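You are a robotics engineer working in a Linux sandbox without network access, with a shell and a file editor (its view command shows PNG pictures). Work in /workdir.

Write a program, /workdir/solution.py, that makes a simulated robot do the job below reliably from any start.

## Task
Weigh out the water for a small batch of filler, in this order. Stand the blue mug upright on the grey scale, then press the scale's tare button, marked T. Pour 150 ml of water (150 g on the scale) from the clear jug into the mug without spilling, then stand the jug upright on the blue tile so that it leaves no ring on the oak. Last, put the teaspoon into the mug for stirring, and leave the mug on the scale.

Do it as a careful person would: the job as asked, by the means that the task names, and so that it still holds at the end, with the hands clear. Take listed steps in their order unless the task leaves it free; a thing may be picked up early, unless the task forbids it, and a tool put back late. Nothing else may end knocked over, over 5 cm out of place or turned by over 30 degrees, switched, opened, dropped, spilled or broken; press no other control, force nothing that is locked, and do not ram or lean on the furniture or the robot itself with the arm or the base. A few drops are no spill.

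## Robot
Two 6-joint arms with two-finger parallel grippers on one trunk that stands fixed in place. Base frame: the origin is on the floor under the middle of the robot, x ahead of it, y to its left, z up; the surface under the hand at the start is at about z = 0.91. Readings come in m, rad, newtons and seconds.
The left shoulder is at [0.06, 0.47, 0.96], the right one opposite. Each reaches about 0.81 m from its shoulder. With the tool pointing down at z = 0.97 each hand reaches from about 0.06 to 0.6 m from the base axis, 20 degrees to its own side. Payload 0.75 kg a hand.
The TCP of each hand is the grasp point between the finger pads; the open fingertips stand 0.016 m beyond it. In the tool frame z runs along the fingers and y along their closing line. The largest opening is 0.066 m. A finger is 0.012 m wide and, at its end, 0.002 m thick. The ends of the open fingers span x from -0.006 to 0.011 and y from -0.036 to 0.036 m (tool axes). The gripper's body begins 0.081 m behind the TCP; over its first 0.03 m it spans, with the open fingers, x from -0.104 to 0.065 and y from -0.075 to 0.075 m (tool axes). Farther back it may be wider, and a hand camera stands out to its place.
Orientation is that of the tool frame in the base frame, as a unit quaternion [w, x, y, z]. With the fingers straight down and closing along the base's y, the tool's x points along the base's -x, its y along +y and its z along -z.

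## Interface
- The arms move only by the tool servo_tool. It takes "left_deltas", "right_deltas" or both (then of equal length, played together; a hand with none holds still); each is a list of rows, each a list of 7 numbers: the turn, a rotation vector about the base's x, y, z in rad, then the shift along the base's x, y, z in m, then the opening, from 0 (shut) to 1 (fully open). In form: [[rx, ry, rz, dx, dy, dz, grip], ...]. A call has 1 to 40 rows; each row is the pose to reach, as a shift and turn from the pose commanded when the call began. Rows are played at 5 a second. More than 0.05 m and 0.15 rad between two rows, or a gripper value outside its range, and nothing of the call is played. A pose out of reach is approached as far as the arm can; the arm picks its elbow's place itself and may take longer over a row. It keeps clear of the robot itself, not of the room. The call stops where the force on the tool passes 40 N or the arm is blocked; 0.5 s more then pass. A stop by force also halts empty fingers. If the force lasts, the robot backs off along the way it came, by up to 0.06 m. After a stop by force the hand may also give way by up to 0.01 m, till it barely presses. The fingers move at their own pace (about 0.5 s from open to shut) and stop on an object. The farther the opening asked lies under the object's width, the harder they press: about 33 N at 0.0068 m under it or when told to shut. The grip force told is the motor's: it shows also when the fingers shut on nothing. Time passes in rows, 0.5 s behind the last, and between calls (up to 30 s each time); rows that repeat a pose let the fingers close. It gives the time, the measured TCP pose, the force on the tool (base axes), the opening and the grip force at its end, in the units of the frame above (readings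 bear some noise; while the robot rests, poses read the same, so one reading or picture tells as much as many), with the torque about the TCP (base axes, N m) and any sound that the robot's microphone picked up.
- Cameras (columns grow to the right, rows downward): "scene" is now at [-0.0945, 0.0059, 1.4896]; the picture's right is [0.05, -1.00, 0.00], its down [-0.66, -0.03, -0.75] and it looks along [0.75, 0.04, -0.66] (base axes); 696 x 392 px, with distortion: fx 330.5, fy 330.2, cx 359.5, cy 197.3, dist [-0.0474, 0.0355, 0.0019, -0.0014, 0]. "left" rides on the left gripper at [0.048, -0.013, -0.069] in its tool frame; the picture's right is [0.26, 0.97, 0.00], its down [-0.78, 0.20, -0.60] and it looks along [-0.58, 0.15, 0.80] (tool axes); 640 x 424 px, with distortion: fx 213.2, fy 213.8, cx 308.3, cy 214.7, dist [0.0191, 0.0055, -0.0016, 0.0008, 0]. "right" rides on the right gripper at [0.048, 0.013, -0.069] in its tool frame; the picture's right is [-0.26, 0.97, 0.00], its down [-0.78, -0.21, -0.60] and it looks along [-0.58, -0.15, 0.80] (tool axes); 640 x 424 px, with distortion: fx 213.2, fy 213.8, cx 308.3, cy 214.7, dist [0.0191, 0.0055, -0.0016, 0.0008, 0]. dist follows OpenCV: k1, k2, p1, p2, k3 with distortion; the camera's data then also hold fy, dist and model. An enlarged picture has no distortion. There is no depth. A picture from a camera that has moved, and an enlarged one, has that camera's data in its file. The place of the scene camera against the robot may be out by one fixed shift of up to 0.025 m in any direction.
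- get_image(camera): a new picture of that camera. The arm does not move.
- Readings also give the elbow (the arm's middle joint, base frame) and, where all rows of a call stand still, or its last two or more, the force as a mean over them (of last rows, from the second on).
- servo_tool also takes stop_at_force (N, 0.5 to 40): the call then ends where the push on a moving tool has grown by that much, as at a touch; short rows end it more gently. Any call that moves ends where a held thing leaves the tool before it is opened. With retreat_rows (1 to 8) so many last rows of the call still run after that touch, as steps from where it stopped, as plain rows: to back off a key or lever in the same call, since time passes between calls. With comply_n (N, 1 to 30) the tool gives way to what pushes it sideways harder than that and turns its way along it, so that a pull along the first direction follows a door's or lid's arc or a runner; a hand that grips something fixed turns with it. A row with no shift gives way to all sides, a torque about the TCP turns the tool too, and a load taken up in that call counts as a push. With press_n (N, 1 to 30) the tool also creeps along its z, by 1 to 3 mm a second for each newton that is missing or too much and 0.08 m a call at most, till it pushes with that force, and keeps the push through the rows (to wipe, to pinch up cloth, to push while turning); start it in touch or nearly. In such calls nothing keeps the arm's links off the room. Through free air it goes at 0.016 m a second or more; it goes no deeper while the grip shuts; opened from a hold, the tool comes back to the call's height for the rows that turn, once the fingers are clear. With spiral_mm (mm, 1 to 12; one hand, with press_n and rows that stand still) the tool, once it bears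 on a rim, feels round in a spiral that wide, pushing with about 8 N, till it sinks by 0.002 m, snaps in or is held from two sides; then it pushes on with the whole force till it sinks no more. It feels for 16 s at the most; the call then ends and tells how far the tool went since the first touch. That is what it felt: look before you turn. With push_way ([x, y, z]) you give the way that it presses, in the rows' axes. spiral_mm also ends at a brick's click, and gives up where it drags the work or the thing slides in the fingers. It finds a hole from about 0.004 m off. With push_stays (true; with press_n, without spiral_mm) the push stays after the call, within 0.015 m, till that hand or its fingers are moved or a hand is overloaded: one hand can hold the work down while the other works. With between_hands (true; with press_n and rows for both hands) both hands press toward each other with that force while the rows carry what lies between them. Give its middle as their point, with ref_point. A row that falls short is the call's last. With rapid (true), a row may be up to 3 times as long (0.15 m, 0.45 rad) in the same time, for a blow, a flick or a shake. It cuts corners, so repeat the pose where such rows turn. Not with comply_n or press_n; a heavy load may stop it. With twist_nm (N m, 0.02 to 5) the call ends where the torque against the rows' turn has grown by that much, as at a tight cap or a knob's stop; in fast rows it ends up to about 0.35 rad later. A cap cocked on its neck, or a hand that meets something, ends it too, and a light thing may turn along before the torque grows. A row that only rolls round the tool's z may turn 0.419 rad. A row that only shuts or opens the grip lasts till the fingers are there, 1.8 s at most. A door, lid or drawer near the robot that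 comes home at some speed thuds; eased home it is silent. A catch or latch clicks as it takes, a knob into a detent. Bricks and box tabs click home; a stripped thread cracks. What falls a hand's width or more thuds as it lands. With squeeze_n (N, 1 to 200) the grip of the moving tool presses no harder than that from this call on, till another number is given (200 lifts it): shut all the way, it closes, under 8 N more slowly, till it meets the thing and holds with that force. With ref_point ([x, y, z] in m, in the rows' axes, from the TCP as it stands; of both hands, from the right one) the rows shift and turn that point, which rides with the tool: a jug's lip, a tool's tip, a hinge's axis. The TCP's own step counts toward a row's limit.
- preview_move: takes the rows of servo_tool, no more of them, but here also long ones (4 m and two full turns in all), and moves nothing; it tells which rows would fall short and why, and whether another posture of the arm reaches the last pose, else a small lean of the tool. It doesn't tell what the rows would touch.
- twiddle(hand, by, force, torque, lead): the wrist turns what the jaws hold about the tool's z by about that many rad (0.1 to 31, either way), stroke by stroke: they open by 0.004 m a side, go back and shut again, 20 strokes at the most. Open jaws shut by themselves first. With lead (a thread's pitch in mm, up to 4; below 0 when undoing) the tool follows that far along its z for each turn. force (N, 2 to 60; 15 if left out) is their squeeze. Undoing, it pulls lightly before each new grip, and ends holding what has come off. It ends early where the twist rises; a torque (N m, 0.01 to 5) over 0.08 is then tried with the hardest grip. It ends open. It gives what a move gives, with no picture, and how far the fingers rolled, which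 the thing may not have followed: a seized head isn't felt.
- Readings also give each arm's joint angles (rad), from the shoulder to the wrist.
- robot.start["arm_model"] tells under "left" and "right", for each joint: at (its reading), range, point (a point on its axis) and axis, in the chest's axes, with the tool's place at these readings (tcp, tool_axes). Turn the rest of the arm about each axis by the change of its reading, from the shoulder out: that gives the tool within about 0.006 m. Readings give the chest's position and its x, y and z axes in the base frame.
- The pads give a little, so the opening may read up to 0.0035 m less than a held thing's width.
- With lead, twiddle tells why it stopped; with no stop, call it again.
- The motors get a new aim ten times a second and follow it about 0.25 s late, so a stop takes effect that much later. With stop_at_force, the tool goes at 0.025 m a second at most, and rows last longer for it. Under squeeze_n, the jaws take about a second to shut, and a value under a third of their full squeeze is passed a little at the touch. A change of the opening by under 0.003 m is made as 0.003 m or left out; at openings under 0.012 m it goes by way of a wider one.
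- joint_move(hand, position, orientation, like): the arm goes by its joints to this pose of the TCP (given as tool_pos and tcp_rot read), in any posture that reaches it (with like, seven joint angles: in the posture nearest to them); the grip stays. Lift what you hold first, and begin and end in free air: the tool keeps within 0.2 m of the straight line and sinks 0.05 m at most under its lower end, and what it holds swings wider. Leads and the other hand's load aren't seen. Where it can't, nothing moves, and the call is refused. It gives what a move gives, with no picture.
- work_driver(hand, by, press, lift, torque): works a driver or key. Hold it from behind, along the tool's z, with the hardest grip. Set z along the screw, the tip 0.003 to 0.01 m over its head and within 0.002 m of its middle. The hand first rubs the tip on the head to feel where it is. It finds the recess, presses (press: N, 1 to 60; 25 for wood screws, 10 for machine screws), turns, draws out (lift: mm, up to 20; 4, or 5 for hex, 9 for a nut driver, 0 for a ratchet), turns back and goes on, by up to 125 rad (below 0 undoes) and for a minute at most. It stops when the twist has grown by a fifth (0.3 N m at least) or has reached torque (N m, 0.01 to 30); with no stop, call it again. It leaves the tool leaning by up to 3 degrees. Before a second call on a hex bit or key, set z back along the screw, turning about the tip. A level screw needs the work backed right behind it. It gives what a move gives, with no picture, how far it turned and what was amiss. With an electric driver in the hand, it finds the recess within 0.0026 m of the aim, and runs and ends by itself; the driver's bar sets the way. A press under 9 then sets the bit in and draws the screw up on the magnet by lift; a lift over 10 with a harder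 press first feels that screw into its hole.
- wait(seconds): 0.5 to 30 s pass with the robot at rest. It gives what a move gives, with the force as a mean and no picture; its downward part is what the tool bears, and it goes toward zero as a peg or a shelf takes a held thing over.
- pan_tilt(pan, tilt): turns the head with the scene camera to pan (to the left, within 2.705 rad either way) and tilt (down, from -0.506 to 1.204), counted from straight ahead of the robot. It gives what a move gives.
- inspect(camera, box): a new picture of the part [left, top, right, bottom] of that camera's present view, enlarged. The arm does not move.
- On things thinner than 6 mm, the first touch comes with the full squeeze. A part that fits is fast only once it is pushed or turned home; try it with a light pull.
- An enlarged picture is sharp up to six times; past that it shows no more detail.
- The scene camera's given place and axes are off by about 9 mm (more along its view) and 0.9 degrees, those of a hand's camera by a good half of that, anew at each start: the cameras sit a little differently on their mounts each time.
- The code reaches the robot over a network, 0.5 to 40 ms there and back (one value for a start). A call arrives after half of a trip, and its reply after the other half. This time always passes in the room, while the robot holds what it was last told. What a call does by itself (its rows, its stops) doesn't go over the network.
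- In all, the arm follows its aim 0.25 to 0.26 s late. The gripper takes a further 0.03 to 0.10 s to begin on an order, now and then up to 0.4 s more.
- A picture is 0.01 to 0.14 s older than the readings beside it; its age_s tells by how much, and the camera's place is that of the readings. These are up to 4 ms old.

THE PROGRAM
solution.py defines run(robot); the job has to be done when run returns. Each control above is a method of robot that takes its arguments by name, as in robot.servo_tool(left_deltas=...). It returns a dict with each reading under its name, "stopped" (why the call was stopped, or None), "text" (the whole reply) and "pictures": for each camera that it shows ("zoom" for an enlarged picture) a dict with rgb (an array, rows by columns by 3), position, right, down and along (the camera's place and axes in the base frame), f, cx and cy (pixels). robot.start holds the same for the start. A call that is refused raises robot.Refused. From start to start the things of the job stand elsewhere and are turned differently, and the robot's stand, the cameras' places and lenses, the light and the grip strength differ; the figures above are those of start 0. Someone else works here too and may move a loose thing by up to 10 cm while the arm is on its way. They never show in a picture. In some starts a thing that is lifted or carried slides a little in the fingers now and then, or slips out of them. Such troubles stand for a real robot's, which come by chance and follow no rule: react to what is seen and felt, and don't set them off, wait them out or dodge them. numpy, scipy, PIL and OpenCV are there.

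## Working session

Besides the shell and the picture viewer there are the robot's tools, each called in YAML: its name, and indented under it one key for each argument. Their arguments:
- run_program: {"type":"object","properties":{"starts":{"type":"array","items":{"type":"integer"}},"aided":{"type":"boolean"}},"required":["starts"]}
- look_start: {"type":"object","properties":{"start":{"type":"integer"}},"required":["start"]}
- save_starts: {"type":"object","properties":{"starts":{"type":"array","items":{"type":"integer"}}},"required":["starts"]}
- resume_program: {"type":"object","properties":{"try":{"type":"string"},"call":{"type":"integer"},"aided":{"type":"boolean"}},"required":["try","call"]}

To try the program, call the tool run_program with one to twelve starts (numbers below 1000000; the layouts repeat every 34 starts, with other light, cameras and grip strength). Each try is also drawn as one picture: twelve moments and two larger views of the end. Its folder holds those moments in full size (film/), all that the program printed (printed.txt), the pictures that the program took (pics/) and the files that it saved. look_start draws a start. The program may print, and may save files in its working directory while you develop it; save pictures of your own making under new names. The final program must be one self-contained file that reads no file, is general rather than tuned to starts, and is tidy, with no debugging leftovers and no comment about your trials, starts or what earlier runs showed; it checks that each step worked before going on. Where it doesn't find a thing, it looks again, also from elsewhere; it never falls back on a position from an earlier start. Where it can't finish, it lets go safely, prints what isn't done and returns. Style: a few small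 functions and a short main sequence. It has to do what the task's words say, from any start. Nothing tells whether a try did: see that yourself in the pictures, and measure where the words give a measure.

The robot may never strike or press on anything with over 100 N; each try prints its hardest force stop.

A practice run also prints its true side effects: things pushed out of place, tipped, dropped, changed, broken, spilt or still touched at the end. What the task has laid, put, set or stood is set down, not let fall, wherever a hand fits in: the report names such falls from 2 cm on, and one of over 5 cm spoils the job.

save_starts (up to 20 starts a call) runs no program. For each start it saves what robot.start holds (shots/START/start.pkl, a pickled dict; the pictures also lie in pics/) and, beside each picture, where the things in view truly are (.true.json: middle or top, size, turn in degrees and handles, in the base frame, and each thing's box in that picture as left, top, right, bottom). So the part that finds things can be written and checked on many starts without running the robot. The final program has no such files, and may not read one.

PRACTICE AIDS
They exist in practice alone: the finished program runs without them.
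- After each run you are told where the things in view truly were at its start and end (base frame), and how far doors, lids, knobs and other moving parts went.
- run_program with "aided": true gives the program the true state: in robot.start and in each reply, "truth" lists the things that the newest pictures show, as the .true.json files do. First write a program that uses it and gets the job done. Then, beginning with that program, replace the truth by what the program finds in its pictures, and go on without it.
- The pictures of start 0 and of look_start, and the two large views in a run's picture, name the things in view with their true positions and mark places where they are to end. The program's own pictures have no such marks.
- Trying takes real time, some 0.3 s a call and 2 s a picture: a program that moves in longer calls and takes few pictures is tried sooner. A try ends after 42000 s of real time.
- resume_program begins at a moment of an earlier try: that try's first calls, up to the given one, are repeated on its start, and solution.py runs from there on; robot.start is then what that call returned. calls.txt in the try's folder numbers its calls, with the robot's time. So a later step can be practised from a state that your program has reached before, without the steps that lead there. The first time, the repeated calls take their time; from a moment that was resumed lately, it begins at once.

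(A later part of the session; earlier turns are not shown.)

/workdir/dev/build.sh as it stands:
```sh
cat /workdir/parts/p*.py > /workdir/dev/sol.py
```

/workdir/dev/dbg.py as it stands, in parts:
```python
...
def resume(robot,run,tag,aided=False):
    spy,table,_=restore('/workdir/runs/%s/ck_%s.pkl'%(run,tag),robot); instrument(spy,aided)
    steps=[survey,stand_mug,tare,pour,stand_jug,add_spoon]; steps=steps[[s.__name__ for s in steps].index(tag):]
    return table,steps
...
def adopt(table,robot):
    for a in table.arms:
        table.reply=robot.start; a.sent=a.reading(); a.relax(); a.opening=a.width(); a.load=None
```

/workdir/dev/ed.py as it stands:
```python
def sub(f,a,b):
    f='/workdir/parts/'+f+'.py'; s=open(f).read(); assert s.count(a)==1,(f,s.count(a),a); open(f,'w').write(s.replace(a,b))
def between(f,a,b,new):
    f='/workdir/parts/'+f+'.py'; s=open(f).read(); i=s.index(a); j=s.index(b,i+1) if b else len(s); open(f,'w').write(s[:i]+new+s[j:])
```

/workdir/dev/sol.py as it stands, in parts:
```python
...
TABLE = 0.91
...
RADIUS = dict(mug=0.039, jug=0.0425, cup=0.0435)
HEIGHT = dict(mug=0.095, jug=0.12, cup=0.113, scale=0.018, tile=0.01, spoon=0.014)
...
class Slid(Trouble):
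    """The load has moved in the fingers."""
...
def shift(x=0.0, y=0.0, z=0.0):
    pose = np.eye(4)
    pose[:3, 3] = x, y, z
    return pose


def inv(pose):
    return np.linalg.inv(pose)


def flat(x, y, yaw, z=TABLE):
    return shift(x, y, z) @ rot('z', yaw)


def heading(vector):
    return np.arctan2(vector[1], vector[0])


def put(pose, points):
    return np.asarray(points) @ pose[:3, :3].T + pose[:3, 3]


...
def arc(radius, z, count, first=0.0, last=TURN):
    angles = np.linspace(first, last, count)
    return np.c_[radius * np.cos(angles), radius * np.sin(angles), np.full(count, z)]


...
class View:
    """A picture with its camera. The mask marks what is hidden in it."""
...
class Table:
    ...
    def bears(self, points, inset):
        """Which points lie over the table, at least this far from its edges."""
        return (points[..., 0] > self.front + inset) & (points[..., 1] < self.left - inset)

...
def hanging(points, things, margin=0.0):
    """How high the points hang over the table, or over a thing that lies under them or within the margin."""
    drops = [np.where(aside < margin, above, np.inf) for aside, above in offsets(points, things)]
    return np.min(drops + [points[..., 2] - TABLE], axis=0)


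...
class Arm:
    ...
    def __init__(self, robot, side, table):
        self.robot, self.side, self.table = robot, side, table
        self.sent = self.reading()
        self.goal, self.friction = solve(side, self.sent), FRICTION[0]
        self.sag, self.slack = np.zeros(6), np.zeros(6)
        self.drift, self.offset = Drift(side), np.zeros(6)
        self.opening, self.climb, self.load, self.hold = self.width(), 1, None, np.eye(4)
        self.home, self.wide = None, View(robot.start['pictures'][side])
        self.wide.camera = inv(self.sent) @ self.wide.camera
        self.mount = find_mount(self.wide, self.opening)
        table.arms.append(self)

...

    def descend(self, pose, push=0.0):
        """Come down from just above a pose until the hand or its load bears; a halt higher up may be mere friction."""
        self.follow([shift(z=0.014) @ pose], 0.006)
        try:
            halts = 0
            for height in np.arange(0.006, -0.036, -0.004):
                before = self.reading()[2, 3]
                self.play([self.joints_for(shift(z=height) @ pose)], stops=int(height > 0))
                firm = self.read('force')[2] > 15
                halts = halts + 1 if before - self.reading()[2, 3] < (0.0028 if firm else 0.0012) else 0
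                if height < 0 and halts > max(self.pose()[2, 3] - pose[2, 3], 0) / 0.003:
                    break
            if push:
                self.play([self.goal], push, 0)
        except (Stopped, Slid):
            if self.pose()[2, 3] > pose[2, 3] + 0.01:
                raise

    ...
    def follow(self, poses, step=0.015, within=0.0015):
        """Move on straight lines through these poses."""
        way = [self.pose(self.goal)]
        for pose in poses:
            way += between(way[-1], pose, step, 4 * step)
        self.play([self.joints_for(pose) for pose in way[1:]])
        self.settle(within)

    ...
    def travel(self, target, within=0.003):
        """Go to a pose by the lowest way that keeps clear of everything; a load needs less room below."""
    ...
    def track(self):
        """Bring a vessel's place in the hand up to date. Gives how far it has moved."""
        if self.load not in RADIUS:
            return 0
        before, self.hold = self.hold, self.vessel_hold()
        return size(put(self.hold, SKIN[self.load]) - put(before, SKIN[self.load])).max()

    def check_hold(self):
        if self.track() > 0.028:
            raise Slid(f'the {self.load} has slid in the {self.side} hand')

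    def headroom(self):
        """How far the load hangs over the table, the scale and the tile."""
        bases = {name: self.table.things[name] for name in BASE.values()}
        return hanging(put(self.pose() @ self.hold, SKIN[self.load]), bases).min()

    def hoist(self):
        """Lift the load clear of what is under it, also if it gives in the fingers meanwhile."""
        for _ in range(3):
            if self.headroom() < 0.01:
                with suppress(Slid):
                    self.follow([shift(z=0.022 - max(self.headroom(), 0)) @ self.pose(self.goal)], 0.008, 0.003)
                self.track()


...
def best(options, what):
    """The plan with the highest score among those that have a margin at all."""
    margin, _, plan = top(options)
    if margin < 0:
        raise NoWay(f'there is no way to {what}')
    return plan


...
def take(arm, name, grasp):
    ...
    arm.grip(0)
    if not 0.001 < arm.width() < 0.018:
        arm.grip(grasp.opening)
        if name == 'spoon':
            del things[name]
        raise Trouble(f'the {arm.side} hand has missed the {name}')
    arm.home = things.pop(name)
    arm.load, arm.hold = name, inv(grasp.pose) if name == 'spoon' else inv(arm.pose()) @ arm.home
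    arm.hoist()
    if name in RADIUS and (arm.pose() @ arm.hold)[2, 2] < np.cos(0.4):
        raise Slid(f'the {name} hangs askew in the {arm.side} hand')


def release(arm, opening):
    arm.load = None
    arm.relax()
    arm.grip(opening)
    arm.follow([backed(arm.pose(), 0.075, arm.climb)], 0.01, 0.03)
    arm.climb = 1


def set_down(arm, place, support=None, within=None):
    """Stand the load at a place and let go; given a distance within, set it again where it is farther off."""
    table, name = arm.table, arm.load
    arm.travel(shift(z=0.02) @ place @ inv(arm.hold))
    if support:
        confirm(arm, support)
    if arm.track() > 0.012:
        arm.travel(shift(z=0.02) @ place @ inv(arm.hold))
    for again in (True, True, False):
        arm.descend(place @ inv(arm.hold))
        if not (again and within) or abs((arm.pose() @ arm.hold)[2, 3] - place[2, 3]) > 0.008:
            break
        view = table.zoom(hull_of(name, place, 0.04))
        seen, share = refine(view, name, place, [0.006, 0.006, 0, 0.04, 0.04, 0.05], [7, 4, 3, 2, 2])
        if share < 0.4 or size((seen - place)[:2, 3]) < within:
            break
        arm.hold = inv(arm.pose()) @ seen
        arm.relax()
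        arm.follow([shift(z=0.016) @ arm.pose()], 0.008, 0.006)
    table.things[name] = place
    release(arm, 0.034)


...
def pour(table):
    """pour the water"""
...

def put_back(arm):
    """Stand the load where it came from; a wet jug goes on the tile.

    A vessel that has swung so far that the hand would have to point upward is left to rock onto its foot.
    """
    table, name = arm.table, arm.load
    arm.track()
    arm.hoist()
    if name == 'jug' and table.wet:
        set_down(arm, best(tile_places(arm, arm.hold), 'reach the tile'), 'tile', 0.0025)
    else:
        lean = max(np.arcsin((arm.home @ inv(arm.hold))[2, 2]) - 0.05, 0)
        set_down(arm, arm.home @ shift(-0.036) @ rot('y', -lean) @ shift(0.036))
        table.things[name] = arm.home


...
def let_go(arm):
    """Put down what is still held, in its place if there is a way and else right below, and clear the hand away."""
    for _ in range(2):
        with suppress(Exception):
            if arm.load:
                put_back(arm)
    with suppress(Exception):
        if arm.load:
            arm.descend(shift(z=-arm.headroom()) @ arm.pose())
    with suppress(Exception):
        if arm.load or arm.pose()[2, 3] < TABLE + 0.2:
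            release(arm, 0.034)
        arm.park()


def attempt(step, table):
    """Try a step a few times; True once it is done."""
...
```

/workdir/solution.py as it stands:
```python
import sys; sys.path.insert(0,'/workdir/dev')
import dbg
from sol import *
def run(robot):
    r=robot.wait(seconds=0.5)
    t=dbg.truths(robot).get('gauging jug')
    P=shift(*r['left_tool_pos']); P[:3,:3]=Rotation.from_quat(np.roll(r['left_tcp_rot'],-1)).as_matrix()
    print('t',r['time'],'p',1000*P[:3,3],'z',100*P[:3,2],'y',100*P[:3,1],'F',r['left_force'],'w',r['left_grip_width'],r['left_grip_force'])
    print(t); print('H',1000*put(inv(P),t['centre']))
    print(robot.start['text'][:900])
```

resume_program:
  try: "069_start218"
  call: 150
  aided: true

```text
start 218: the program ran to its end; ended at 185 s after 2 calls; force stops 0; side effects: spilled 15 ml or g; something was spilt; picture: runs/073_start218/film.png
truly, at the start (base frame, m): mug middle [0.375, -0.242, 0.957], turned -115.0 degrees; batch scale middle [0.526, -0.039, 0.919], turned 8.0 degrees; batch scale tare button middle [0.592, -0.117, 0.929], slid to -0.0 (shut 0.0, open 0.002); gauging jug middle [0.313, 0.162, 0.97], turned 150.0 degrees; navy wall tile middle [0.611, 0.272, 0.914], turned 88.0 degrees; teaspoon middle [0.383, -0.076, 0.917], turned -96.0 degrees
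truly, at the end (base frame, m): mug middle [0.51, -0.033, 0.975], turned -156.0 degrees; batch scale middle [0.526, -0.039, 0.919], turned 8.0 degrees; batch scale tare button middle [0.592, -0.117, 0.929], slid to -0.0 (shut 0.0, open 0.002); gauging jug middle [0.339, 0.175, 0.97], turned 140.0 degrees; navy wall tile middle [0.611, 0.272, 0.914], turned 88.0 degrees; teaspoon middle [0.383, -0.076, 0.917], turned -96.0 degrees
truly, parts that move: batch scale tare button slides from 0 (shut) to 2 (open) mm: -0 at the start, -0 to -0 on the way, -0 at the end
t 185.4 p [ 354.3  175.8 1080.1] z [ 13.6 -12.6 -98.3] y [98.2 14.6 11.7] F [2.3, -3.1, 4.0] w 0.0 18.6
{'name': 'gauging jug', 'centre': [0.339, 0.175, 0.97], 'size': [0.124, 0.078, 0.12], 'yaw': 140.0, 'tilt': 0, 'foot_top_z': [0.91, 1.03], 'handles': [[0.298, 0.209, 0.978]]}
H [ 17.  -28.  106.2]
time: 184.4
left_tool_pos: [0.3543, 0.1758, 1.0802]
left_tcp_rot: [0.093, 0.653, 0.751, -0.003]
left_force: [3.7, -3.5, 3.9]
left_moment: [0.31, 0.29, 0.01]
left_grip_width: 0.0
left_grip_force: 17.9
left_joint angles: [0.791, 0.07, 0.0, 1.429, -0.009, 1.459, -0.642]
left_elbow: [0.117, 0.4132, 1.2551]
right_tool_pos: [0.3118, -0.5339, 1.1985]
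right_tcp_rot: [0.155, 0.071, 0.984, -0.046]
right_force: [4.6, 0.1, 6.5]
right_moment: [0.05, 0.34, -0.05]
right_grip_width: 0.0
right_grip_force: 18.3
right_joint angles: [-0.211, -0.438, 0.0, 1.557, -0.049, 1.702, -0.082]
right_elbow: [-0.0119, -0.455, 1.2569]
left joints allow a turn about the tool's z of: [2.269, -3.665]
chest position: [-0.0001, 0.0001, 0.9598]
chest axes: [[1.0, 0.0, 0.0], [0.0, 1.0, 0.0], [0.0, 0.0, 1.0]]
head pan, tilt: [0.0, 0.75]
stopped in row 1 (left hand): the held thing left the tool; the commanded pose is now the me
```

```bash
cd /workdir; grep -n "def hanging" -A14 parts/p4.py; grep -n "def clearance" -A24 parts/p4.py
```

```text
103:def hanging(points, things, margin=0.0):
104-    """How high the points hang over the table, or over a thing that lies under them or within the margin."""
105-    drops = [np.where(aside < margin, above, np.inf) for aside, above in offsets(points, things)]
106-    return np.min(drops + [points[..., 2] - TABLE], axis=0)
107-
108-
109-class Drift:
110-    """How far a hand's true pose in the map lies from its reading: a Gaussian process over the joints."""
111-    SPREAD = np.r_[0.015, 0.025, 0.025, 0.035, 0.035, 0.045, 0.022, 0.016, 0.008, 0.002, 0.002, 0.002]
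112-
113-    def __init__(self, side):
114-        self.side, self.seen, self.weights, self.gram = side, [], None, None
115-
116-    def causes(self, joints):
117-        """What joint offsets, a shift of the map and a shift of the tool would do to the pose."""
94:def clearance(balls, things):
95-    """The least distance to the things from a set of balls (x, y, z, radius), or from each of several sets."""
96-    least = np.inf
97-    for aside, above in offsets(balls[..., :3], things):
98-        distances = np.hypot(np.maximum(aside, 0), np.maximum(above, 0)) + np.minimum(np.maximum(aside, above), 0)
99-        least = np.minimum(least, (distances - balls[..., 3]).min(-1))
100-    return least
101-
102-
103-def hanging(points, things, margin=0.0):
104-    """How high the points hang over the table, or over a thing that lies under them or within the margin."""
105-    drops = [np.where(aside < margin, above, np.inf) for aside, above in offsets(points, things)]
106-    return np.min(drops + [points[..., 2] - TABLE], axis=0)
107-
108-
109-class Drift:
110-    """How far a hand's true pose in the map lies from its reading: a Gaussian process over the joints."""
111-    SPREAD = np.r_[0.015, 0.025, 0.025, 0.035, 0.035, 0.045, 0.022, 0.016, 0.008, 0.002, 0.002, 0.002]
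112-
113-    def __init__(self, side):
114-        self.side, self.seen, self.weights, self.gram = side, [], None, None
115-
116-    def causes(self, joints):
117-        """What joint offsets, a shift of the map and a shift of the tool would do to the pose."""
118-        shifts = np.vstack([np.c_[np.eye(3), links(self.side, joints)[2][:3, :3]], np.zeros((3, 6))])
```

```bash
cd /workdir; python - <<'EOF'
import sys; sys.path.insert(0,'dev')
from ed import *
sub('p5','''    def descend(self, pose, push=0.0):
        """Come down from just above a pose until the hand or its load bears; a halt higher up may be mere friction."""
        self.follow([shift(z=0.014) @ pose], 0.006)
        try:
            halts = 0
            for height in np.arange(0.006, -0.036, -0.004):
''','''    def descend(self, pose, push=0.0, start=0.014):
        """Come down from just above a pose until the hand or its load bears; a halt higher up may be mere friction."""
        self.follow([shift(z=start) @ pose], 0.006)
        try:
            halts = 0
            for height in np.arange(min(start, 0.006), -0.036, -0.004):
''')
sub('p5','''        self.home, self.wide = None, View(''','''        self.home, self.bite, self.wide = None, 0.0, View(''')
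sub('p5','''    def check_hold(self):
''','''    def dangles(self):
        """True if a vessel has slid down from the first bite so far that it hangs by the very edge of its rim."""
        return self.load in RADIUS and inv(self.hold)[2, 3] > max(HEIGHT[self.load] - 0.011, self.bite + 0.008)

    def check_hold(self):
''')
sub('p5','''        """Lift the load clear of what is under it, also if it gives in the fingers meanwhile."""
        for _ in range(3):
            if self.headroom() < 0.01:
''','''        """Lift the load clear of what is under it, also if it gives in the fingers meanwhile, unless it dangles."""
        for _ in range(3):
            if self.headroom() < 0.01 and not self.dangles():
''')
sub('p7','''    arm.hoist()
    if name in RADIUS and (arm.pose() @ arm.hold)[2, 2] < np.cos(0.4):
''','''    arm.bite = inv(arm.hold)[2, 3]
    arm.hoist()
    if arm.dangles() or name in RADIUS and (arm.pose() @ arm.hold)[2, 2] < np.cos(0.4):
''')
sub('p7','''def set_down(arm, place''','''def lower(arm):
    """Let the load sink from where it is until it bears, and let go."""
    with suppress(Trouble):
        arm.descend(shift(z=-arm.headroom()) @ arm.pose(), start=min(arm.headroom(), 0.014))
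    release(arm, 0.034)


def set_down(arm, place''')
sub('p7','''    if arm.track() > 0.012:
        arm.travel(shift(z=0.02) @ place @ inv(arm.hold))
''','''    slid = arm.track()
    if arm.dangles():
        raise Slid(f'the {name} has all but slipped out of the {arm.side} hand')
    if slid > 0.012:
        arm.travel(shift(z=0.02) @ place @ inv(arm.hold))
''')
sub('p7','''def put_back(arm):
    """Stand the load where it came from; a wet jug goes on the tile.
''','''def footing(arm):
    """The place right below a held vessel; None if it would not stand flat there."""
    pose = arm.pose() @ arm.hold
    foot = put(flat(*pose[:2, 3], 0), arc(0.036, 0, 16))
    floors = TABLE - hanging(foot, arm.table.things)
    if np.ptp(floors) < 0.002 and arm.table.bears(foot, 0).all():
        return flat(*pose[:2, 3], heading(pose[:, 0]), floors[0])


def put_back(arm):
    """Stand the load where it came from; a wet jug goes on the tile, and what dangles is not lifted again.
''')
sub('p7','''    if name == 'jug' and table.wet:
        set_down(arm, best(tile_places''','''    if arm.dangles() and footing(arm) is not None:
        table.things[name] = footing(arm)
        lower(arm)
    elif name == 'jug' and table.wet:
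        set_down(arm, best(tile_places''')
sub('p7','''            arm.descend(shift(z=-arm.headroom()) @ arm.pose())
    with suppress(Exception):
        if arm.load or''','''            lower(arm)
    with suppress(Exception):
        if arm.load or''')
EOF
sh dev/build.sh; python dev/lint.py; cat > dev/test_dangle.py <<'EOF'
import sys; sys.path.insert(0,'/workdir/dev')
import dbg, sol
from sol import *
def run(robot):
    table,steps=dbg.resume(robot,'070_start218','pour',False)
    dbg.adopt(table,robot); table.seen_closely=None; spy=table.robot; spy.table=table
    arm=table.arms[0]; table.arms[1].opening=0; arm.opening=0; arm.climb=1
    arm.load='jug'; arm.home=table.things.pop('jug')
    arm.hold=inv(arm.pose())@flat(0.392,0.177,np.radians(100),0.930); arm.bite=inv(arm.hold)[2,3]; print('bite',arm.bite)
    first=[1]
    def pour2(table):
        """pour the water"""
        if first:
            first.pop(); arm.travel=lambda *a:(arm.__dict__.pop('travel'),None)
            try: sol.set_down(arm,flat(0.392,0.177,np.radians(100)))
            finally: print('now',inv(arm.hold)[2,3])
        sol.pour(table)
    print(sol.attempt(pour2,table),table.grams)
EOF
cp dev/test_dangle.py solution.py
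```

```text
unused ['_', '__init__']
undefined []
zoom unused locals {'name'}
1866 lines; longest 120 over 120: 0
```

resume_program:
  try: "069_start218"
  call: 131
  aided: true

```text
start 218: the program ran to its end; ended at 258 s after 129 calls; force stops 0; side effects: gauging jug is still touched; picture: runs/074_start218/film.png
truly, at the start (base frame, m): mug middle [0.375, -0.242, 0.957], turned -115.0 degrees; batch scale middle [0.526, -0.039, 0.919], turned 8.0 degrees; batch scale tare button middle [0.592, -0.117, 0.929], slid to -0.0 (shut 0.0, open 0.002); gauging jug middle [0.313, 0.162, 0.97], turned 150.0 degrees; navy wall tile middle [0.611, 0.272, 0.914], turned 88.0 degrees; teaspoon middle [0.383, -0.076, 0.917], turned -96.0 degrees
truly, at the end (base frame, m): mug middle [0.51, -0.033, 0.975], turned -156.0 degrees; batch scale middle [0.526, -0.039, 0.919], turned 8.0 degrees; batch scale tare button middle [0.592, -0.117, 0.929], slid to -0.0 (shut 0.0, open 0.002); gauging jug middle [0.557, 0.092, 1.022], turned 92.0 degrees; teaspoon middle [0.383, -0.076, 0.917], turned -96.0 degrees; filler powder pot middle [0.73, -0.116, 0.965], turned 90.0 degrees
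truly, parts that move: batch scale tare button slides from 0 (shut) to 2 (open) mm: -0 at the start, -0 to -0 on the way, -0 at the end
bite 0.11502000242627226
now 0.12509414383289177
Trying to pour the water: the jug has all but slipped out of the left hand.
True 152
```

```bash
cd /workdir; head -50 runs/074_start218/log.txt | cut -c1-150
```

```text
   == STEP pour the water wall 1 cpu 0
   CHECKPOINT pour2 107
   >> set_down
108 get_image left
   -- register  n18 [ 0.4 -1.7 -1.3 11.2  5.4  0.9]
109 inspect scene
   -- register ['jug'] n91 [-6.5 -2.2 -9.8  0.9 -1.4 36.9]
   -- register ['jug'] n89 [  -6.6   -1.9  -10.1 -250.9    7.    13.2]
   -- register ['jug'] n81 [  -3.7   -0.9   -8.4 -497.    68.1   -5.2]
   -- register ['jug'] n32 [ -1.6  -2.9   2.6 -62.2  13.5 -16.4]
   -- track 14 (386 176 920 y102 t0)
   >> recover
   >> put_back
110 get_image left
   -- register  n18 [-0.1 -1.9 -0.8  8.3  4.   5. ]
111 inspect scene
   -- register ['jug'] n100 [ 9.9  2.2 -7.9 15.5 28.  17.3]
   -- register ['jug'] n95 [   9.9    1.1   -7.4 -223.5   40.6   17.5]
   -- register ['jug'] n97 [   9.2    0.7   -7.3 -468.4   45.2    4. ]
   -- register ['jug'] n0 [   3.5   -6.1    0.1  -68.6 -150.   -54.8]
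   -- track 15 (393 181 911 y103 t2)
112 servo_tool t172.1 l n1 p[ 369.2  182.7 1043.6] F[ 4.2 -4.6  0.9] w3.8 H[28 30 71] t1 f910
113 servo_tool t172.8 l n1 p[ 369.2  182.7 1043.6] F[ 6.8 -5.9  1.4] w3.8 H[28 30 71] t1 f910
114 servo_tool t173.5 l n1 p[ 369.4  181.9 1042.9] F[10.3 -9.7 10.7] w3.8 H[28 30 71] t0 f910
   -- descend [  0.7  -1.2  -1.8  -4.2 -10.1  -2.6]
   >> release
115 servo_tool t174.7 l n1 p[ 371.7  182.1 1042.4] F[ 2.2 -0.6  3.9] w33.7
116 servo_tool t176.9 l n8 p[ 371.1  188.5 1112.7] F[-12.9  12.1 -11.6] w33.7
117 servo_tool t183.2 l n29 p[ 314.   513.1 1185.3] F[-2.2 -1.8 -9.4] w33.7
118 servo_tool t184.3 r n3 p[ 313.5 -527.3 1195.9] F[-4.  -0.2 -8.9] w0.0
119 inspect scene
   -- match scale 0.73
   -- locate scale (517 -38 910 y7 t0) 0.74
   -- update scale True (517 -38 910 y7 t0)
120 inspect scene
   -- match tile 0.89
   -- locate tile (607 274 910 y87 t0) 0.91
   -- update tile True (607 274 910 y87 t0)
121 inspect scene
   -- match cup 0.85
   -- locate cup (720 -117 910 y173 t0) 0.84
   -- update cup True (720 -117 910 y173 t0)
122 inspect scene
   -- match spoon 0.72
   -- locate spoon (373 -74 910 y-96 t0) 0.72
   -- update spoon True (373 -74 910 y-96 t0)
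123 inspect scene
   -- match mug 0.65
   -- locate mug (519 -25 928 y-157 t0) 0.66
124 inspect scene
```

```bash
cd /workdir; python - <<'EOF'
import sys; sys.path.insert(0,'dev')
from ed import *
sub('p7','''    slid = arm.track()
    if arm.dangles():
        raise Slid(f'the {name} has all but slipped out of the {arm.side} hand')
    if slid > 0.012:
        arm.travel(shift(z=0.02) @ place @ inv(arm.hold))
''','''    if arm.track() > 0.009:
        arm.track()  # one fit finds only part of a long slide
        if arm.dangles():
            raise Slid(f'the {name} has all but slipped out of the {arm.side} hand')
        arm.travel(shift(z=0.02) @ place @ inv(arm.hold))
''')
EOF
sh dev/build.sh; python dev/lint.py; cp dev/sol.py solution.py; cp dev/sol.py dev/sol_v075.py; diff dev/sol_v069.py dev/sol.py; OMP_NUM_THREADS=1 timeout 400 python dev/t98.py "s>=204 and s%34<32" | tail -8
```

```text
unused ['_', '__init__']
undefined []
zoom unused locals {'name'}
1866 lines; longest 120 over 120: 0
345a346
> LETTERING = grid((-0.024, 0.024), (0.083, 0.097), [HEIGHT['scale']])
419a421,429
> def over_oak(view, name, poses):
>     """For each of these turns of a vessel, the share of its handle that would lie where bare oak shows."""
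>     points = np.vstack([put(pose, HANDLE[name]) for pose in poses])
>     pixels = view.project(points)
>     oak = np.clip(1 - (view.sample(view.colour, pixels)[:, 0, 1] - view.oak) / 0.25, 0, 1)
>     seen = view.shows(pixels) & ~hidden_by(name, poses[0], points, view.camera[:3, 3])
>     return (oak * seen).reshape(len(poses), -1).mean(1)
> 
> 
425a436,437
>     if name in HANDLE:
>         scores -= 0.5 * over_oak(views[0], name, poses)
509a522
>         self.seen_closely = None  # the vessel whose handle a hand's camera has seen, and better than the head can
555c568
<         """Mask the scale's rim and controls, which are as thin and shiny as the spoon."""
---
>         """Mask the scale's rim, controls and lettering, which are as thin and bright as the spoon."""
558a572
>         view.hide(put(self.things['scale'], LETTERING))
597c611,612
<         if better > max(share + (0.1 if size(change[:2]) > 0.003 else 0.05 + 0.04 * abs(change[5])), 0.36):
---
>         doubted = name != self.seen_closely or size(change[:2]) > 0.01
>         if doubted and better > max(share + (0.1 if size(change[:2]) > 0.003 else 0.05 + 0.04 * abs(change[5])), 0.36):
839c854
<         self.home, self.wide = None, View(robot.start['pictures'][side])
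---
>         self.home, self.bite, self.wide = None, 0.0, View(robot.start['pictures'][side])
939c954
<     def descend(self, pose, push=0.0):
---
>     def descend(self, pose, push=0.0, start=0.014):
941c956
<         self.follow([shift(z=0.014) @ pose], 0.006)
---
>         self.follow([shift(z=start) @ pose], 0.006)
944c959
<             for height in np.arange(0.006, -0.036, -0.004):
---
>             for height in np.arange(min(start, 0.006), -0.036, -0.004):
1113a1129,1132
>     def dangles(self):
>         """True if a vessel has slid down from the first bite so far that it hangs by the very edge of its rim."""
>         return self.load in RADIUS and inv(self.hold)[2, 3] > max(HEIGHT[self.load] - 0.011, self.bite + 0.008)
> 
1124c1143
<         """Lift the load clear of what is under it, also if it gives in the fingers meanwhile."""
---
>         """Lift the load clear of what is under it, also if it gives in the fingers meanwhile, unless it dangles."""
1126c1145
<             if self.headroom() < 0.01:
---
>             if self.headroom() < 0.01 and not self.dangles():
1463c1482
<             things[name] = turned
---
>             things[name], arm.table.seen_closely = turned, name
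1473a1493
>     arm.table.seen_closely = None
1481a1502
>     arm.bite = inv(arm.hold)[2, 3]
1483c1504
<     if name in RADIUS and (arm.pose() @ arm.hold)[2, 2] < np.cos(0.4):
---
>     if arm.dangles() or name in RADIUS and (arm.pose() @ arm.hold)[2, 2] < np.cos(0.4):
1494a1516,1522
> def lower(arm):
>     """Let the load sink from where it is until it bears, and let go."""
>     with suppress(Trouble):
>         arm.descend(shift(z=-arm.headroom()) @ arm.pose(), start=min(arm.headroom(), 0.014))
>     release(arm, 0.034)
> 
> 
1501c1529,1532
<     if arm.track() > 0.012:
---
>     if arm.track() > 0.009:
>         arm.track()  # one fit finds only part of a long slide
>         if arm.dangles():
>             raise Slid(f'the {name} has all but slipped out of the {arm.side} hand')
1747a1779,1787
> def footing(arm):
>     """The place right below a held vessel; None if it would not stand flat there."""
>     pose = arm.pose() @ arm.hold
>     foot = put(flat(*pose[:2, 3], 0), arc(0.036, 0, 16))
>     floors = TABLE - hanging(foot, arm.table.things)
>     if np.ptp(floors) < 0.002 and arm.table.bears(foot, 0).all():
>         return flat(*pose[:2, 3], heading(pose[:, 0]), floors[0])
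> 
> 
1749c1789
<     """Stand the load where it came from; a wet jug goes on the tile.
---
>     """Stand the load where it came from; a wet jug goes on the tile, and what dangles is not lifted again.
1756c1796,1799
<     if name == 'jug' and table.wet:
---
>     if arm.dangles() and footing(arm) is not None:
>         table.things[name] = footing(arm)
>         lower(arm)
>     elif name == 'jug' and table.wet:
1788c1831
<             arm.descend(shift(z=-arm.headroom()) @ arm.pose())
---
>             lower(arm)
runs/069_start217 the tile was not found 0.22800000000000004 0.3554901219153136
23 0: 245-245 475-475; 1: 240-240 473-473; 2: 241-241 570-570; 3: 286-286 706-706; 4: 241-241 573-573; 5: 290-290 526-526; 6: 245-245 680-680; 7: 242-242 466-466; 8: 334-334 676-676; 9: 243-243 575-575; 10: 243-243 581-581; 11: 289-289 628-628; 12: 287-287 698-698; 14: 243-243 527-527; 15: 243-243 471-471; 16: 238-238 570-570; 17: 246-246 475-475; 18: 332-332 702-702; 19: 243-243 522-522; 20: 241-241 693-693; 21: 243-243 673-673; 22: 243-243 684-684; 23: 289-289 525-525
```

run_program:
  starts: [228,229,230,231,232,233,234,235,236,237,238,239]

```text
start 228: the program ran to its end; ended at 418 s after 386 calls; force stops 0; side effects: none; picture: runs/075_start228/film.png
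truly, at the start (base frame, m): mug middle [0.516, -0.167, 0.957], turned -28.0 degrees; batch scale middle [0.582, 0.194, 0.919], turned -88.0 degrees; batch scale tare button middle [0.498, 0.136, 0.929], slid to -0.0 (shut 0.0, open 0.002); gauging jug middle [0.48, 0.365, 0.97], turned 100.0 degrees; navy wall tile middle [0.615, 0.49, 0.914], turned 70.0 degrees; teaspoon middle [0.341, 0.168, 0.917], turned 5.0 degrees
truly, at the end (base frame, m): mug middle [0.579, 0.184, 0.975], turned -150.0 degrees; batch scale middle [0.582, 0.194, 0.919], turned -88.0 degrees; batch scale tare button middle [0.498, 0.136, 0.929], slid to -0.0 (shut 0.0, open 0.002); gauging jug middle [0.599, 0.503, 0.978], turned 140.0 degrees; navy wall tile middle [0.615, 0.49, 0.914], turned 70.0 degrees; teaspoon middle [0.62, 0.19, 1.001], turned -174.0 degrees
truly, parts that move: batch scale tare button slides from 0 (shut) to 2 (open) mm: -0 at the start, -0 to 2 on the way, -0 at the end
Trying to stand the mug on the scale: the mug is no longer where it was.
Done, with 152 g of water in the mug.

start 229: the program ran to its end; ended at 290 s after 287 calls; force stops 0; side effects: none; picture: runs/075_start229/film.png
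truly, at the start (base frame, m): mug middle [0.557, -0.299, 0.957], turned -77.0 degrees; batch scale middle [0.501, -0.014, 0.919], turned 177.0 degrees; batch scale tare button middle [0.45, 0.074, 0.929], slid to -0.0 (shut 0.0, open 0.002); gauging jug middle [0.366, 0.189, 0.97], turned -127.0 degrees; navy wall tile middle [0.553, 0.288, 0.914], turned -47.0 degrees; teaspoon middle [0.319, -0.042, 0.917], turned -60.0 degrees
truly, at the end (base frame, m): mug middle [0.498, -0.043, 0.975], turned -94.0 degrees; batch scale middle [0.501, -0.014, 0.919], turned 177.0 degrees; batch scale tare button middle [0.45, 0.074, 0.929], slid to -0.0 (shut 0.0, open 0.002); gauging jug middle [0.551, 0.268, 0.978], turned -94.0 degrees; navy wall tile middle [0.553, 0.288, 0.914], turned -47.0 degrees; teaspoon middle [0.521, -0.034, 1.0], turned 160.0 degrees
truly, parts that move: batch scale tare button slides from 0 (shut) to 2 (open) mm: -0 at the start, -0 to 2 on the way, -0 at the end
Done, with 151 g of water in the mug.

start 230: the program ran to its end; ended at 413 s after 384 calls; force stops 0; side effects: none; picture: runs/075_start230/film.png
truly, at the start (base frame, m): mug middle [0.611, -0.236, 0.957], turned 75.0 degrees; batch scale middle [0.6, 0.063, 0.919], turned -178.0 degrees; batch scale tare button middle [0.542, 0.147, 0.929], slid to -0.0 (shut 0.0, open 0.002); gauging jug middle [0.45, 0.258, 0.97], turned 140.0 degrees; navy wall tile middle [0.739, 0.265, 0.914], turned -164.0 degrees; teaspoon middle [0.443, 0.004, 0.917], turned 84.0 degrees
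truly, at the end (base frame, m): mug middle [0.591, 0.037, 0.975], turned -132.0 degrees; batch scale middle [0.6, 0.063, 0.919], turned -178.0 degrees; batch scale tare button middle [0.542, 0.147, 0.929], slid to -0.0 (shut 0.0, open 0.002); gauging jug middle [0.726, 0.283, 0.978], turned 125.0 degrees; navy wall tile middle [0.739, 0.265, 0.914], turned -164.0 degrees; teaspoon middle [0.584, 0.039, 0.998], turned 24.0 degrees
truly, parts that move: batch scale tare button slides from 0 (shut) to 2 (open) mm: -0 at the start, -0 to 2 on the way, -0 at the end
Trying to put the teaspoon into the mug: the spoon has slipped out of the right hand.
Done, with 149 g of water in the mug.

start 231: the program ran to its end; ended at 325 s after 312 calls; force stops 0; side effects: none; picture: runs/075_start231/film.png
truly, at the start (base frame, m): mug middle [0.451, -0.37, 0.957], turned 120.0 degrees; batch scale middle [0.606, -0.07, 0.919], turned -90.0 degrees; batch scale tare button middle [0.52, -0.125, 0.929], slid to -0.0 (shut 0.0, open 0.002); gauging jug middle [0.389, 0.059, 0.97], turned 82.0 degrees; navy wall tile middle [0.674, 0.183, 0.914], turned 116.0 degrees; teaspoon middle [0.403, -0.079, 0.917], turned -16.0 degrees
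truly, at the end (base frame, m): mug middle [0.592, -0.053, 0.975], turned -134.0 degrees; batch scale middle [0.606, -0.07, 0.919], turned -90.0 degrees; batch scale tare button middle [0.52, -0.125, 0.929], slid to -0.0 (shut 0.0, open 0.002); gauging jug middle [0.668, 0.205, 0.978], turned 109.0 degrees; navy wall tile middle [0.674, 0.183, 0.914], turned 116.0 degrees; teaspoon middle [0.628, -0.036, 1.001], turned -166.0 degrees
truly, parts that move: batch scale tare button slides from 0 (shut) to 2 (open) mm: -0 at the start, -0 to 2 on the way, -0 at the end
Trying to stand the mug on the scale: the mug is no longer where it was.
Done, with 147 g of water in the mug.

start 232: the program ran to its end; ended at 356 s after 346 calls; force stops 0; side effects: none; picture: runs/075_start232/film.png
truly, at the start (base frame, m): mug middle [0.408, -0.2, 0.957], turned -38.0 degrees; batch scale middle [0.53, 0.041, 0.919], turned -90.0 degrees; batch scale tare button middle [0.444, -0.014, 0.929], slid to -0.0 (shut 0.0, open 0.002); gauging jug middle [0.423, 0.259, 0.97], turned -131.0 degrees; navy wall tile middle [0.729, 0.228, 0.914], turned -149.0 degrees; teaspoon middle [0.337, -0.044, 0.917], turned -123.0 degrees
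truly, at the end (base frame, m): mug middle [0.541, 0.027, 0.975], turned -106.0 degrees; batch scale middle [0.53, 0.041, 0.919], turned -90.0 degrees; batch scale tare button middle [0.444, -0.014, 0.929], slid to -0.0 (shut 0.0, open 0.002); gauging jug middle [0.717, 0.21, 0.978], turned -126.0 degrees; navy wall tile middle [0.729, 0.228, 0.914], turned -149.0 degrees; teaspoon middle [0.572, 0.04, 1.002], turned 172.0 degrees
truly, parts that move: batch scale tare button slides from 0 (shut) to 2 (open) mm: -0 at the start, -0 to 2 on the way, -0 at the end
Done, with 148 g of water in the mug.

start 233: the program ran to its end; ended at 434 s after 426 calls; force stops 0; side effects: none; picture: runs/075_start233/film.png
truly, at the start (base frame, m): mug middle [0.592, -0.052, 0.957], turned -17.0 degrees; batch scale middle [0.53, 0.115, 0.919], turned -90.0 degrees; batch scale tare button middle [0.444, 0.06, 0.929], slid to -0.0 (shut 0.0, open 0.002); gauging jug middle [0.447, 0.34, 0.97], turned 47.0 degrees; navy wall tile middle [0.717, 0.336, 0.914], turned 176.0 degrees; teaspoon middle [0.308, 0.153, 0.917], turned 22.0 degrees
truly, at the end (base frame, m): mug middle [0.524, 0.057, 0.975], turned -112.0 degrees; batch scale middle [0.53, 0.115, 0.919], turned -90.0 degrees; batch scale tare button middle [0.444, 0.06, 0.929], slid to -0.0 (shut 0.0, open 0.002); gauging jug middle [0.707, 0.353, 0.978], turned 120.0 degrees; navy wall tile middle [0.717, 0.336, 0.914], turned 176.0 degrees; teaspoon middle [0.553, 0.074, 0.999], turned 161.0 degrees
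truly, parts that move: batch scale tare button slides from 0 (shut) to 2 (open) mm: -0 at the start, -0 to 1.7 on the way, -0 at the end
Trying to put the teaspoon into the mug: the spoon has slipped out of the left hand.
Done, with 151 g of water in the mug.

start 234: the program ran to its end; ended at 331 s after 300 calls; force stops 0; side effects: none; picture: runs/075_start234/film.png
truly, at the start (base frame, m): mug middle [0.336, -0.188, 0.957], turned -166.0 degrees; batch scale middle [0.5, 0.148, 0.919], turned 101.0 degrees; batch scale tare button middle [0.574, 0.218, 0.929], slid to -0.0 (shut 0.0, open 0.002); gauging jug middle [0.356, 0.35, 0.97], turned -77.0 degrees; navy wall tile middle [0.526, 0.382, 0.914], turned 51.0 degrees; teaspoon middle [0.304, 0.11, 0.917], turned -89.0 degrees
truly, at the end (base frame, m): mug middle [0.473, 0.134, 0.975], turned -136.0 degrees; batch scale middle [0.5, 0.148, 0.919], turned 101.0 degrees; batch scale tare button middle [0.574, 0.218, 0.929], slid to -0.0 (shut 0.0, open 0.002); gauging jug middle [0.525, 0.363, 0.978], turned -91.0 degrees; navy wall tile middle [0.526, 0.382, 0.914], turned 51.0 degrees; teaspoon middle [0.504, 0.132, 1.0], turned 131.0 degrees
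truly, parts that move: batch scale tare button slides from 0 (shut) to 2 (open) mm: -0 at the start, -0 to 2 on the way, -0 at the end
Done, with 148 g of water in the mug.

start 235: the program ran to its end; ended at 371 s after 363 calls; force stops 0; side effects: none; picture: runs/075_start235/film.png
truly, at the start (base frame, m): mug middle [0.678, -0.292, 0.957], turned -28.0 degrees; batch scale middle [0.58, -0.076, 0.919], turned -90.0 degrees; batch scale tare button middle [0.494, -0.131, 0.929], slid to -0.0 (shut 0.0, open 0.002); gauging jug middle [0.442, 0.076, 0.97], turned -176.0 degrees; navy wall tile middle [0.64, 0.255, 0.914], turned 81.0 degrees; teaspoon middle [0.453, -0.226, 0.917], turned 21.0 degrees
truly, at the end (base frame, m): mug middle [0.578, -0.08, 0.975], turned -16.0 degrees; batch scale middle [0.58, -0.076, 0.919], turned -90.0 degrees; batch scale tare button middle [0.494, -0.131, 0.929], slid to -0.0 (shut 0.0, open 0.002); gauging jug middle [0.62, 0.243, 0.978], turned -147.0 degrees; navy wall tile middle [0.64, 0.255, 0.914], turned 81.0 degrees; teaspoon middle [0.584, -0.07, 1.0], turned -167.0 degrees
truly, parts that move: batch scale tare button slides from 0 (shut) to 2 (open) mm: -0 at the start, -0 to 2 on the way, -0 at the end
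Trying to stand the mug on the scale: the handle of the mug points elsewhere.
Trying to stand the mug on the scale: the mug is no longer where it was.
Trying to stand the mug on the scale: the handle of the mug points elsewhere.
Done, with 151 g of water in the mug.

start 236: the program ran to its end; ended at 407 s after 359 calls; force stops 0; side effects: none; picture: runs/075_start236/film.png
truly, at the start (base frame, m): mug middle [0.464, -0.132, 0.957], turned -41.0 degrees; batch scale middle [0.534, 0.166, 0.919], turned 86.0 degrees; batch scale tare button middle [0.623, 0.215, 0.929], slid to -0.0 (shut 0.0, open 0.002); gauging jug middle [0.339, 0.407, 0.97], turned -42.0 degrees; navy wall tile middle [0.55, 0.388, 0.914], turned 161.0 degrees; teaspoon middle [0.279, 0.07, 0.917], turned 90.0 degrees
truly, at the end (base frame, m): mug middle [0.508, 0.173, 0.975], turned 160.0 degrees; batch scale middle [0.534, 0.166, 0.919], turned 86.0 degrees; batch scale tare button middle [0.623, 0.215, 0.929], slid to -0.0 (shut 0.0, open 0.002); gauging jug middle [0.539, 0.371, 0.978], turned -103.0 degrees; navy wall tile middle [0.55, 0.388, 0.914], turned 161.0 degrees; teaspoon middle [0.539, 0.151, 0.998], turned 122.0 degrees
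truly, parts that move: batch scale tare button slides from 0 (shut) to 2 (open) mm: -0 at the start, -0 to 2 on the way, -0 at the end
Done, with 153 g of water in the mug.

start 237: the program ran to its end; ended at 332 s after 318 calls; force stops 0; side effects: none; picture: runs/075_start237/film.png
truly, at the start (base frame, m): mug middle [0.529, -0.351, 0.957], turned 151.0 degrees; batch scale middle [0.631, -0.038, 0.919], turned -94.0 degrees; batch scale tare button middle [0.541, -0.087, 0.929], slid to -0.0 (shut 0.0, open 0.002); gauging jug middle [0.483, 0.175, 0.97], turned 147.0 degrees; navy wall tile middle [0.718, 0.132, 0.914], turned -163.0 degrees; teaspoon middle [0.395, -0.033, 0.917], turned -53.0 degrees
truly, at the end (base frame, m): mug middle [0.59, -0.025, 0.975], turned -145.0 degrees; batch scale middle [0.631, -0.038, 0.919], turned -94.0 degrees; batch scale tare button middle [0.541, -0.087, 0.929], slid to -0.0 (shut 0.0, open 0.002); gauging jug middle [0.71, 0.15, 0.978], turned 107.0 degrees; navy wall tile middle [0.718, 0.132, 0.914], turned -163.0 degrees; teaspoon middle [0.584, -0.007, 0.998], turned -25.0 degrees
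truly, parts that move: batch scale tare button slides from 0 (shut) to 2 (open) mm: -0 at the start, -0 to 2 on the way, -0 at the end
Trying to pour the water: the jug is no longer where it was.
Done, with 152 g of water in the mug.

start 238: the program ran to its end; ended at 345 s after 299 calls; force stops 0; side effects: none; picture: runs/075_start238/film.png
truly, at the start (base frame, m): mug middle [0.447, -0.3, 0.957], turned 163.0 degrees; batch scale middle [0.541, -0.045, 0.919], turned 100.0 degrees; gauging jug middle [0.391, 0.188, 0.97], turned -172.0 degrees; navy wall tile middle [0.629, 0.229, 0.914], turned 17.0 degrees; teaspoon middle [0.321, -0.019, 0.917], turned 156.0 degrees
truly, at the end (base frame, m): mug middle [0.512, -0.044, 0.975], turned 172.0 degrees; batch scale middle [0.541, -0.045, 0.919], turned 100.0 degrees; batch scale tare button middle [0.616, 0.024, 0.929], slid to -0.0 (shut 0.0, open 0.002); gauging jug middle [0.609, 0.219, 0.978], turned -155.0 degrees; navy wall tile middle [0.629, 0.229, 0.914], turned 17.0 degrees; teaspoon middle [0.538, -0.025, 1.0], turned -109.0 degrees
truly, parts that move: batch scale tare button slides from 0 (shut) to 2 (open) mm: -0 at the start, -0 to 2 on the way, -0 at the end
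Done, with 150 g of water in the mug.

start 239: the program ran to its end; ended at 356 s after 337 calls; force stops 0; side effects: none; picture: runs/075_start239/film.png
truly, at the start (base frame, m): mug middle [0.743, -0.348, 0.957], turned -58.0 degrees; batch scale middle [0.65, -0.108, 0.919], turned -82.0 degrees; batch scale tare button middle [0.573, -0.175, 0.929], slid to -0.0 (shut 0.0, open 0.002); gauging jug middle [0.474, 0.128, 0.97], turned 154.0 degrees; navy wall tile middle [0.739, 0.156, 0.914], turned -83.0 degrees; teaspoon middle [0.442, -0.229, 0.917], turned -125.0 degrees
truly, at the end (base frame, m): mug middle [0.607, -0.083, 0.975], turned -126.0 degrees; batch scale middle [0.65, -0.108, 0.919], turned -82.0 degrees; batch scale tare button middle [0.573, -0.175, 0.929], slid to -0.0 (shut 0.0, open 0.002); gauging jug middle [0.729, 0.176, 0.978], turned 112.0 degrees; navy wall tile middle [0.739, 0.156, 0.914], turned -83.0 degrees; teaspoon middle [0.64, -0.058, 1.0], turned -158.0 degrees
truly, parts that move: batch scale tare button slides from 0 (shut) to 2 (open) mm: -0 at the start, -0 to 2 on the way, -0 at the end
Done, with 151 g of water in the mug.
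```

```bash
cd /workdir; cmp solution.py dev/sol_v075.py && cmp solution.py runs/075_start239/solution.py && echo same; cat dev/t106.py; cat dev/ring.py; OMP_NUM_THREADS=1 python dev/t106.py 075
```

```text
same
"""the display after the pour and the end state, for each try of a run"""
import sys,glob,re; sys.path.insert(0,'/workdir/dev')
from t97 import *
rows=[]
for d in sorted(glob.glob('runs/%s_start*'%sys.argv[1]),key=lambda d:int(d.split('start')[1])):
    t=Table(Cam(d)); t.face(); survey(t); S=t.things['scale']
    calls=[l.split()[-1] for l in open(d+'/calls.txt')]; w=max(i for i,c in enumerate(calls) if c=='wait')
    zs=sorted(glob.glob(d+'/pics/*zoom.png'),key=lambda p:int(p.split('/')[-1].split('_')[0]))
    p=zs[calls[:w].count('inspect')]; im=cv2.imread(p); h,wd=im.shape[:2]
    a=cv2.resize(im,(200,int(200*h/wd)))[:150]; a=np.vstack([a,np.zeros((150-len(a),200,3),'uint8')]); a=np.clip(a*(120/a[:100].mean()),0,255).astype('uint8')
    e=cv2.imread(sorted(glob.glob(d+'/film/*.png'))[-1]); k=e.shape[1]/696; V=t.wide
    c=V.project((S[:3,3]+t.things['tile'][:3,3])/2+[0,0,0.06])*k; x,y=np.int32(c)
    b=cv2.resize(e[max(y-int(48*k),0):y+int(48*k),max(x-int(96*k),0):x+int(96*k)],(300,150),interpolation=cv2.INTER_CUBIC); b=np.clip(b*(110/b.mean()),0,255).astype('uint8')
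    r=np.hstack([a,b]); cv2.putText(r,d.split('start')[1],(2,146),0,0.6,(0,255,255),2); rows.append(r)
rows+=[rows[0]*0]*(-len(rows)%3)
cv2.imwrite('dev/m1.png',np.vstack([np.hstack(rows[i:i+3]) for i in range(0,len(rows),3)]))
import numpy as np
def off(j,jy,t,ty):
    a,b=np.radians([jy,ty]); d=np.array(j)-0.023*np.array([np.cos(a),np.sin(a)])-t
    return round(1000*(d@[np.cos(b),np.sin(b)]),1), round(1000*(d@[-np.sin(b),np.cos(b)]),1)
```

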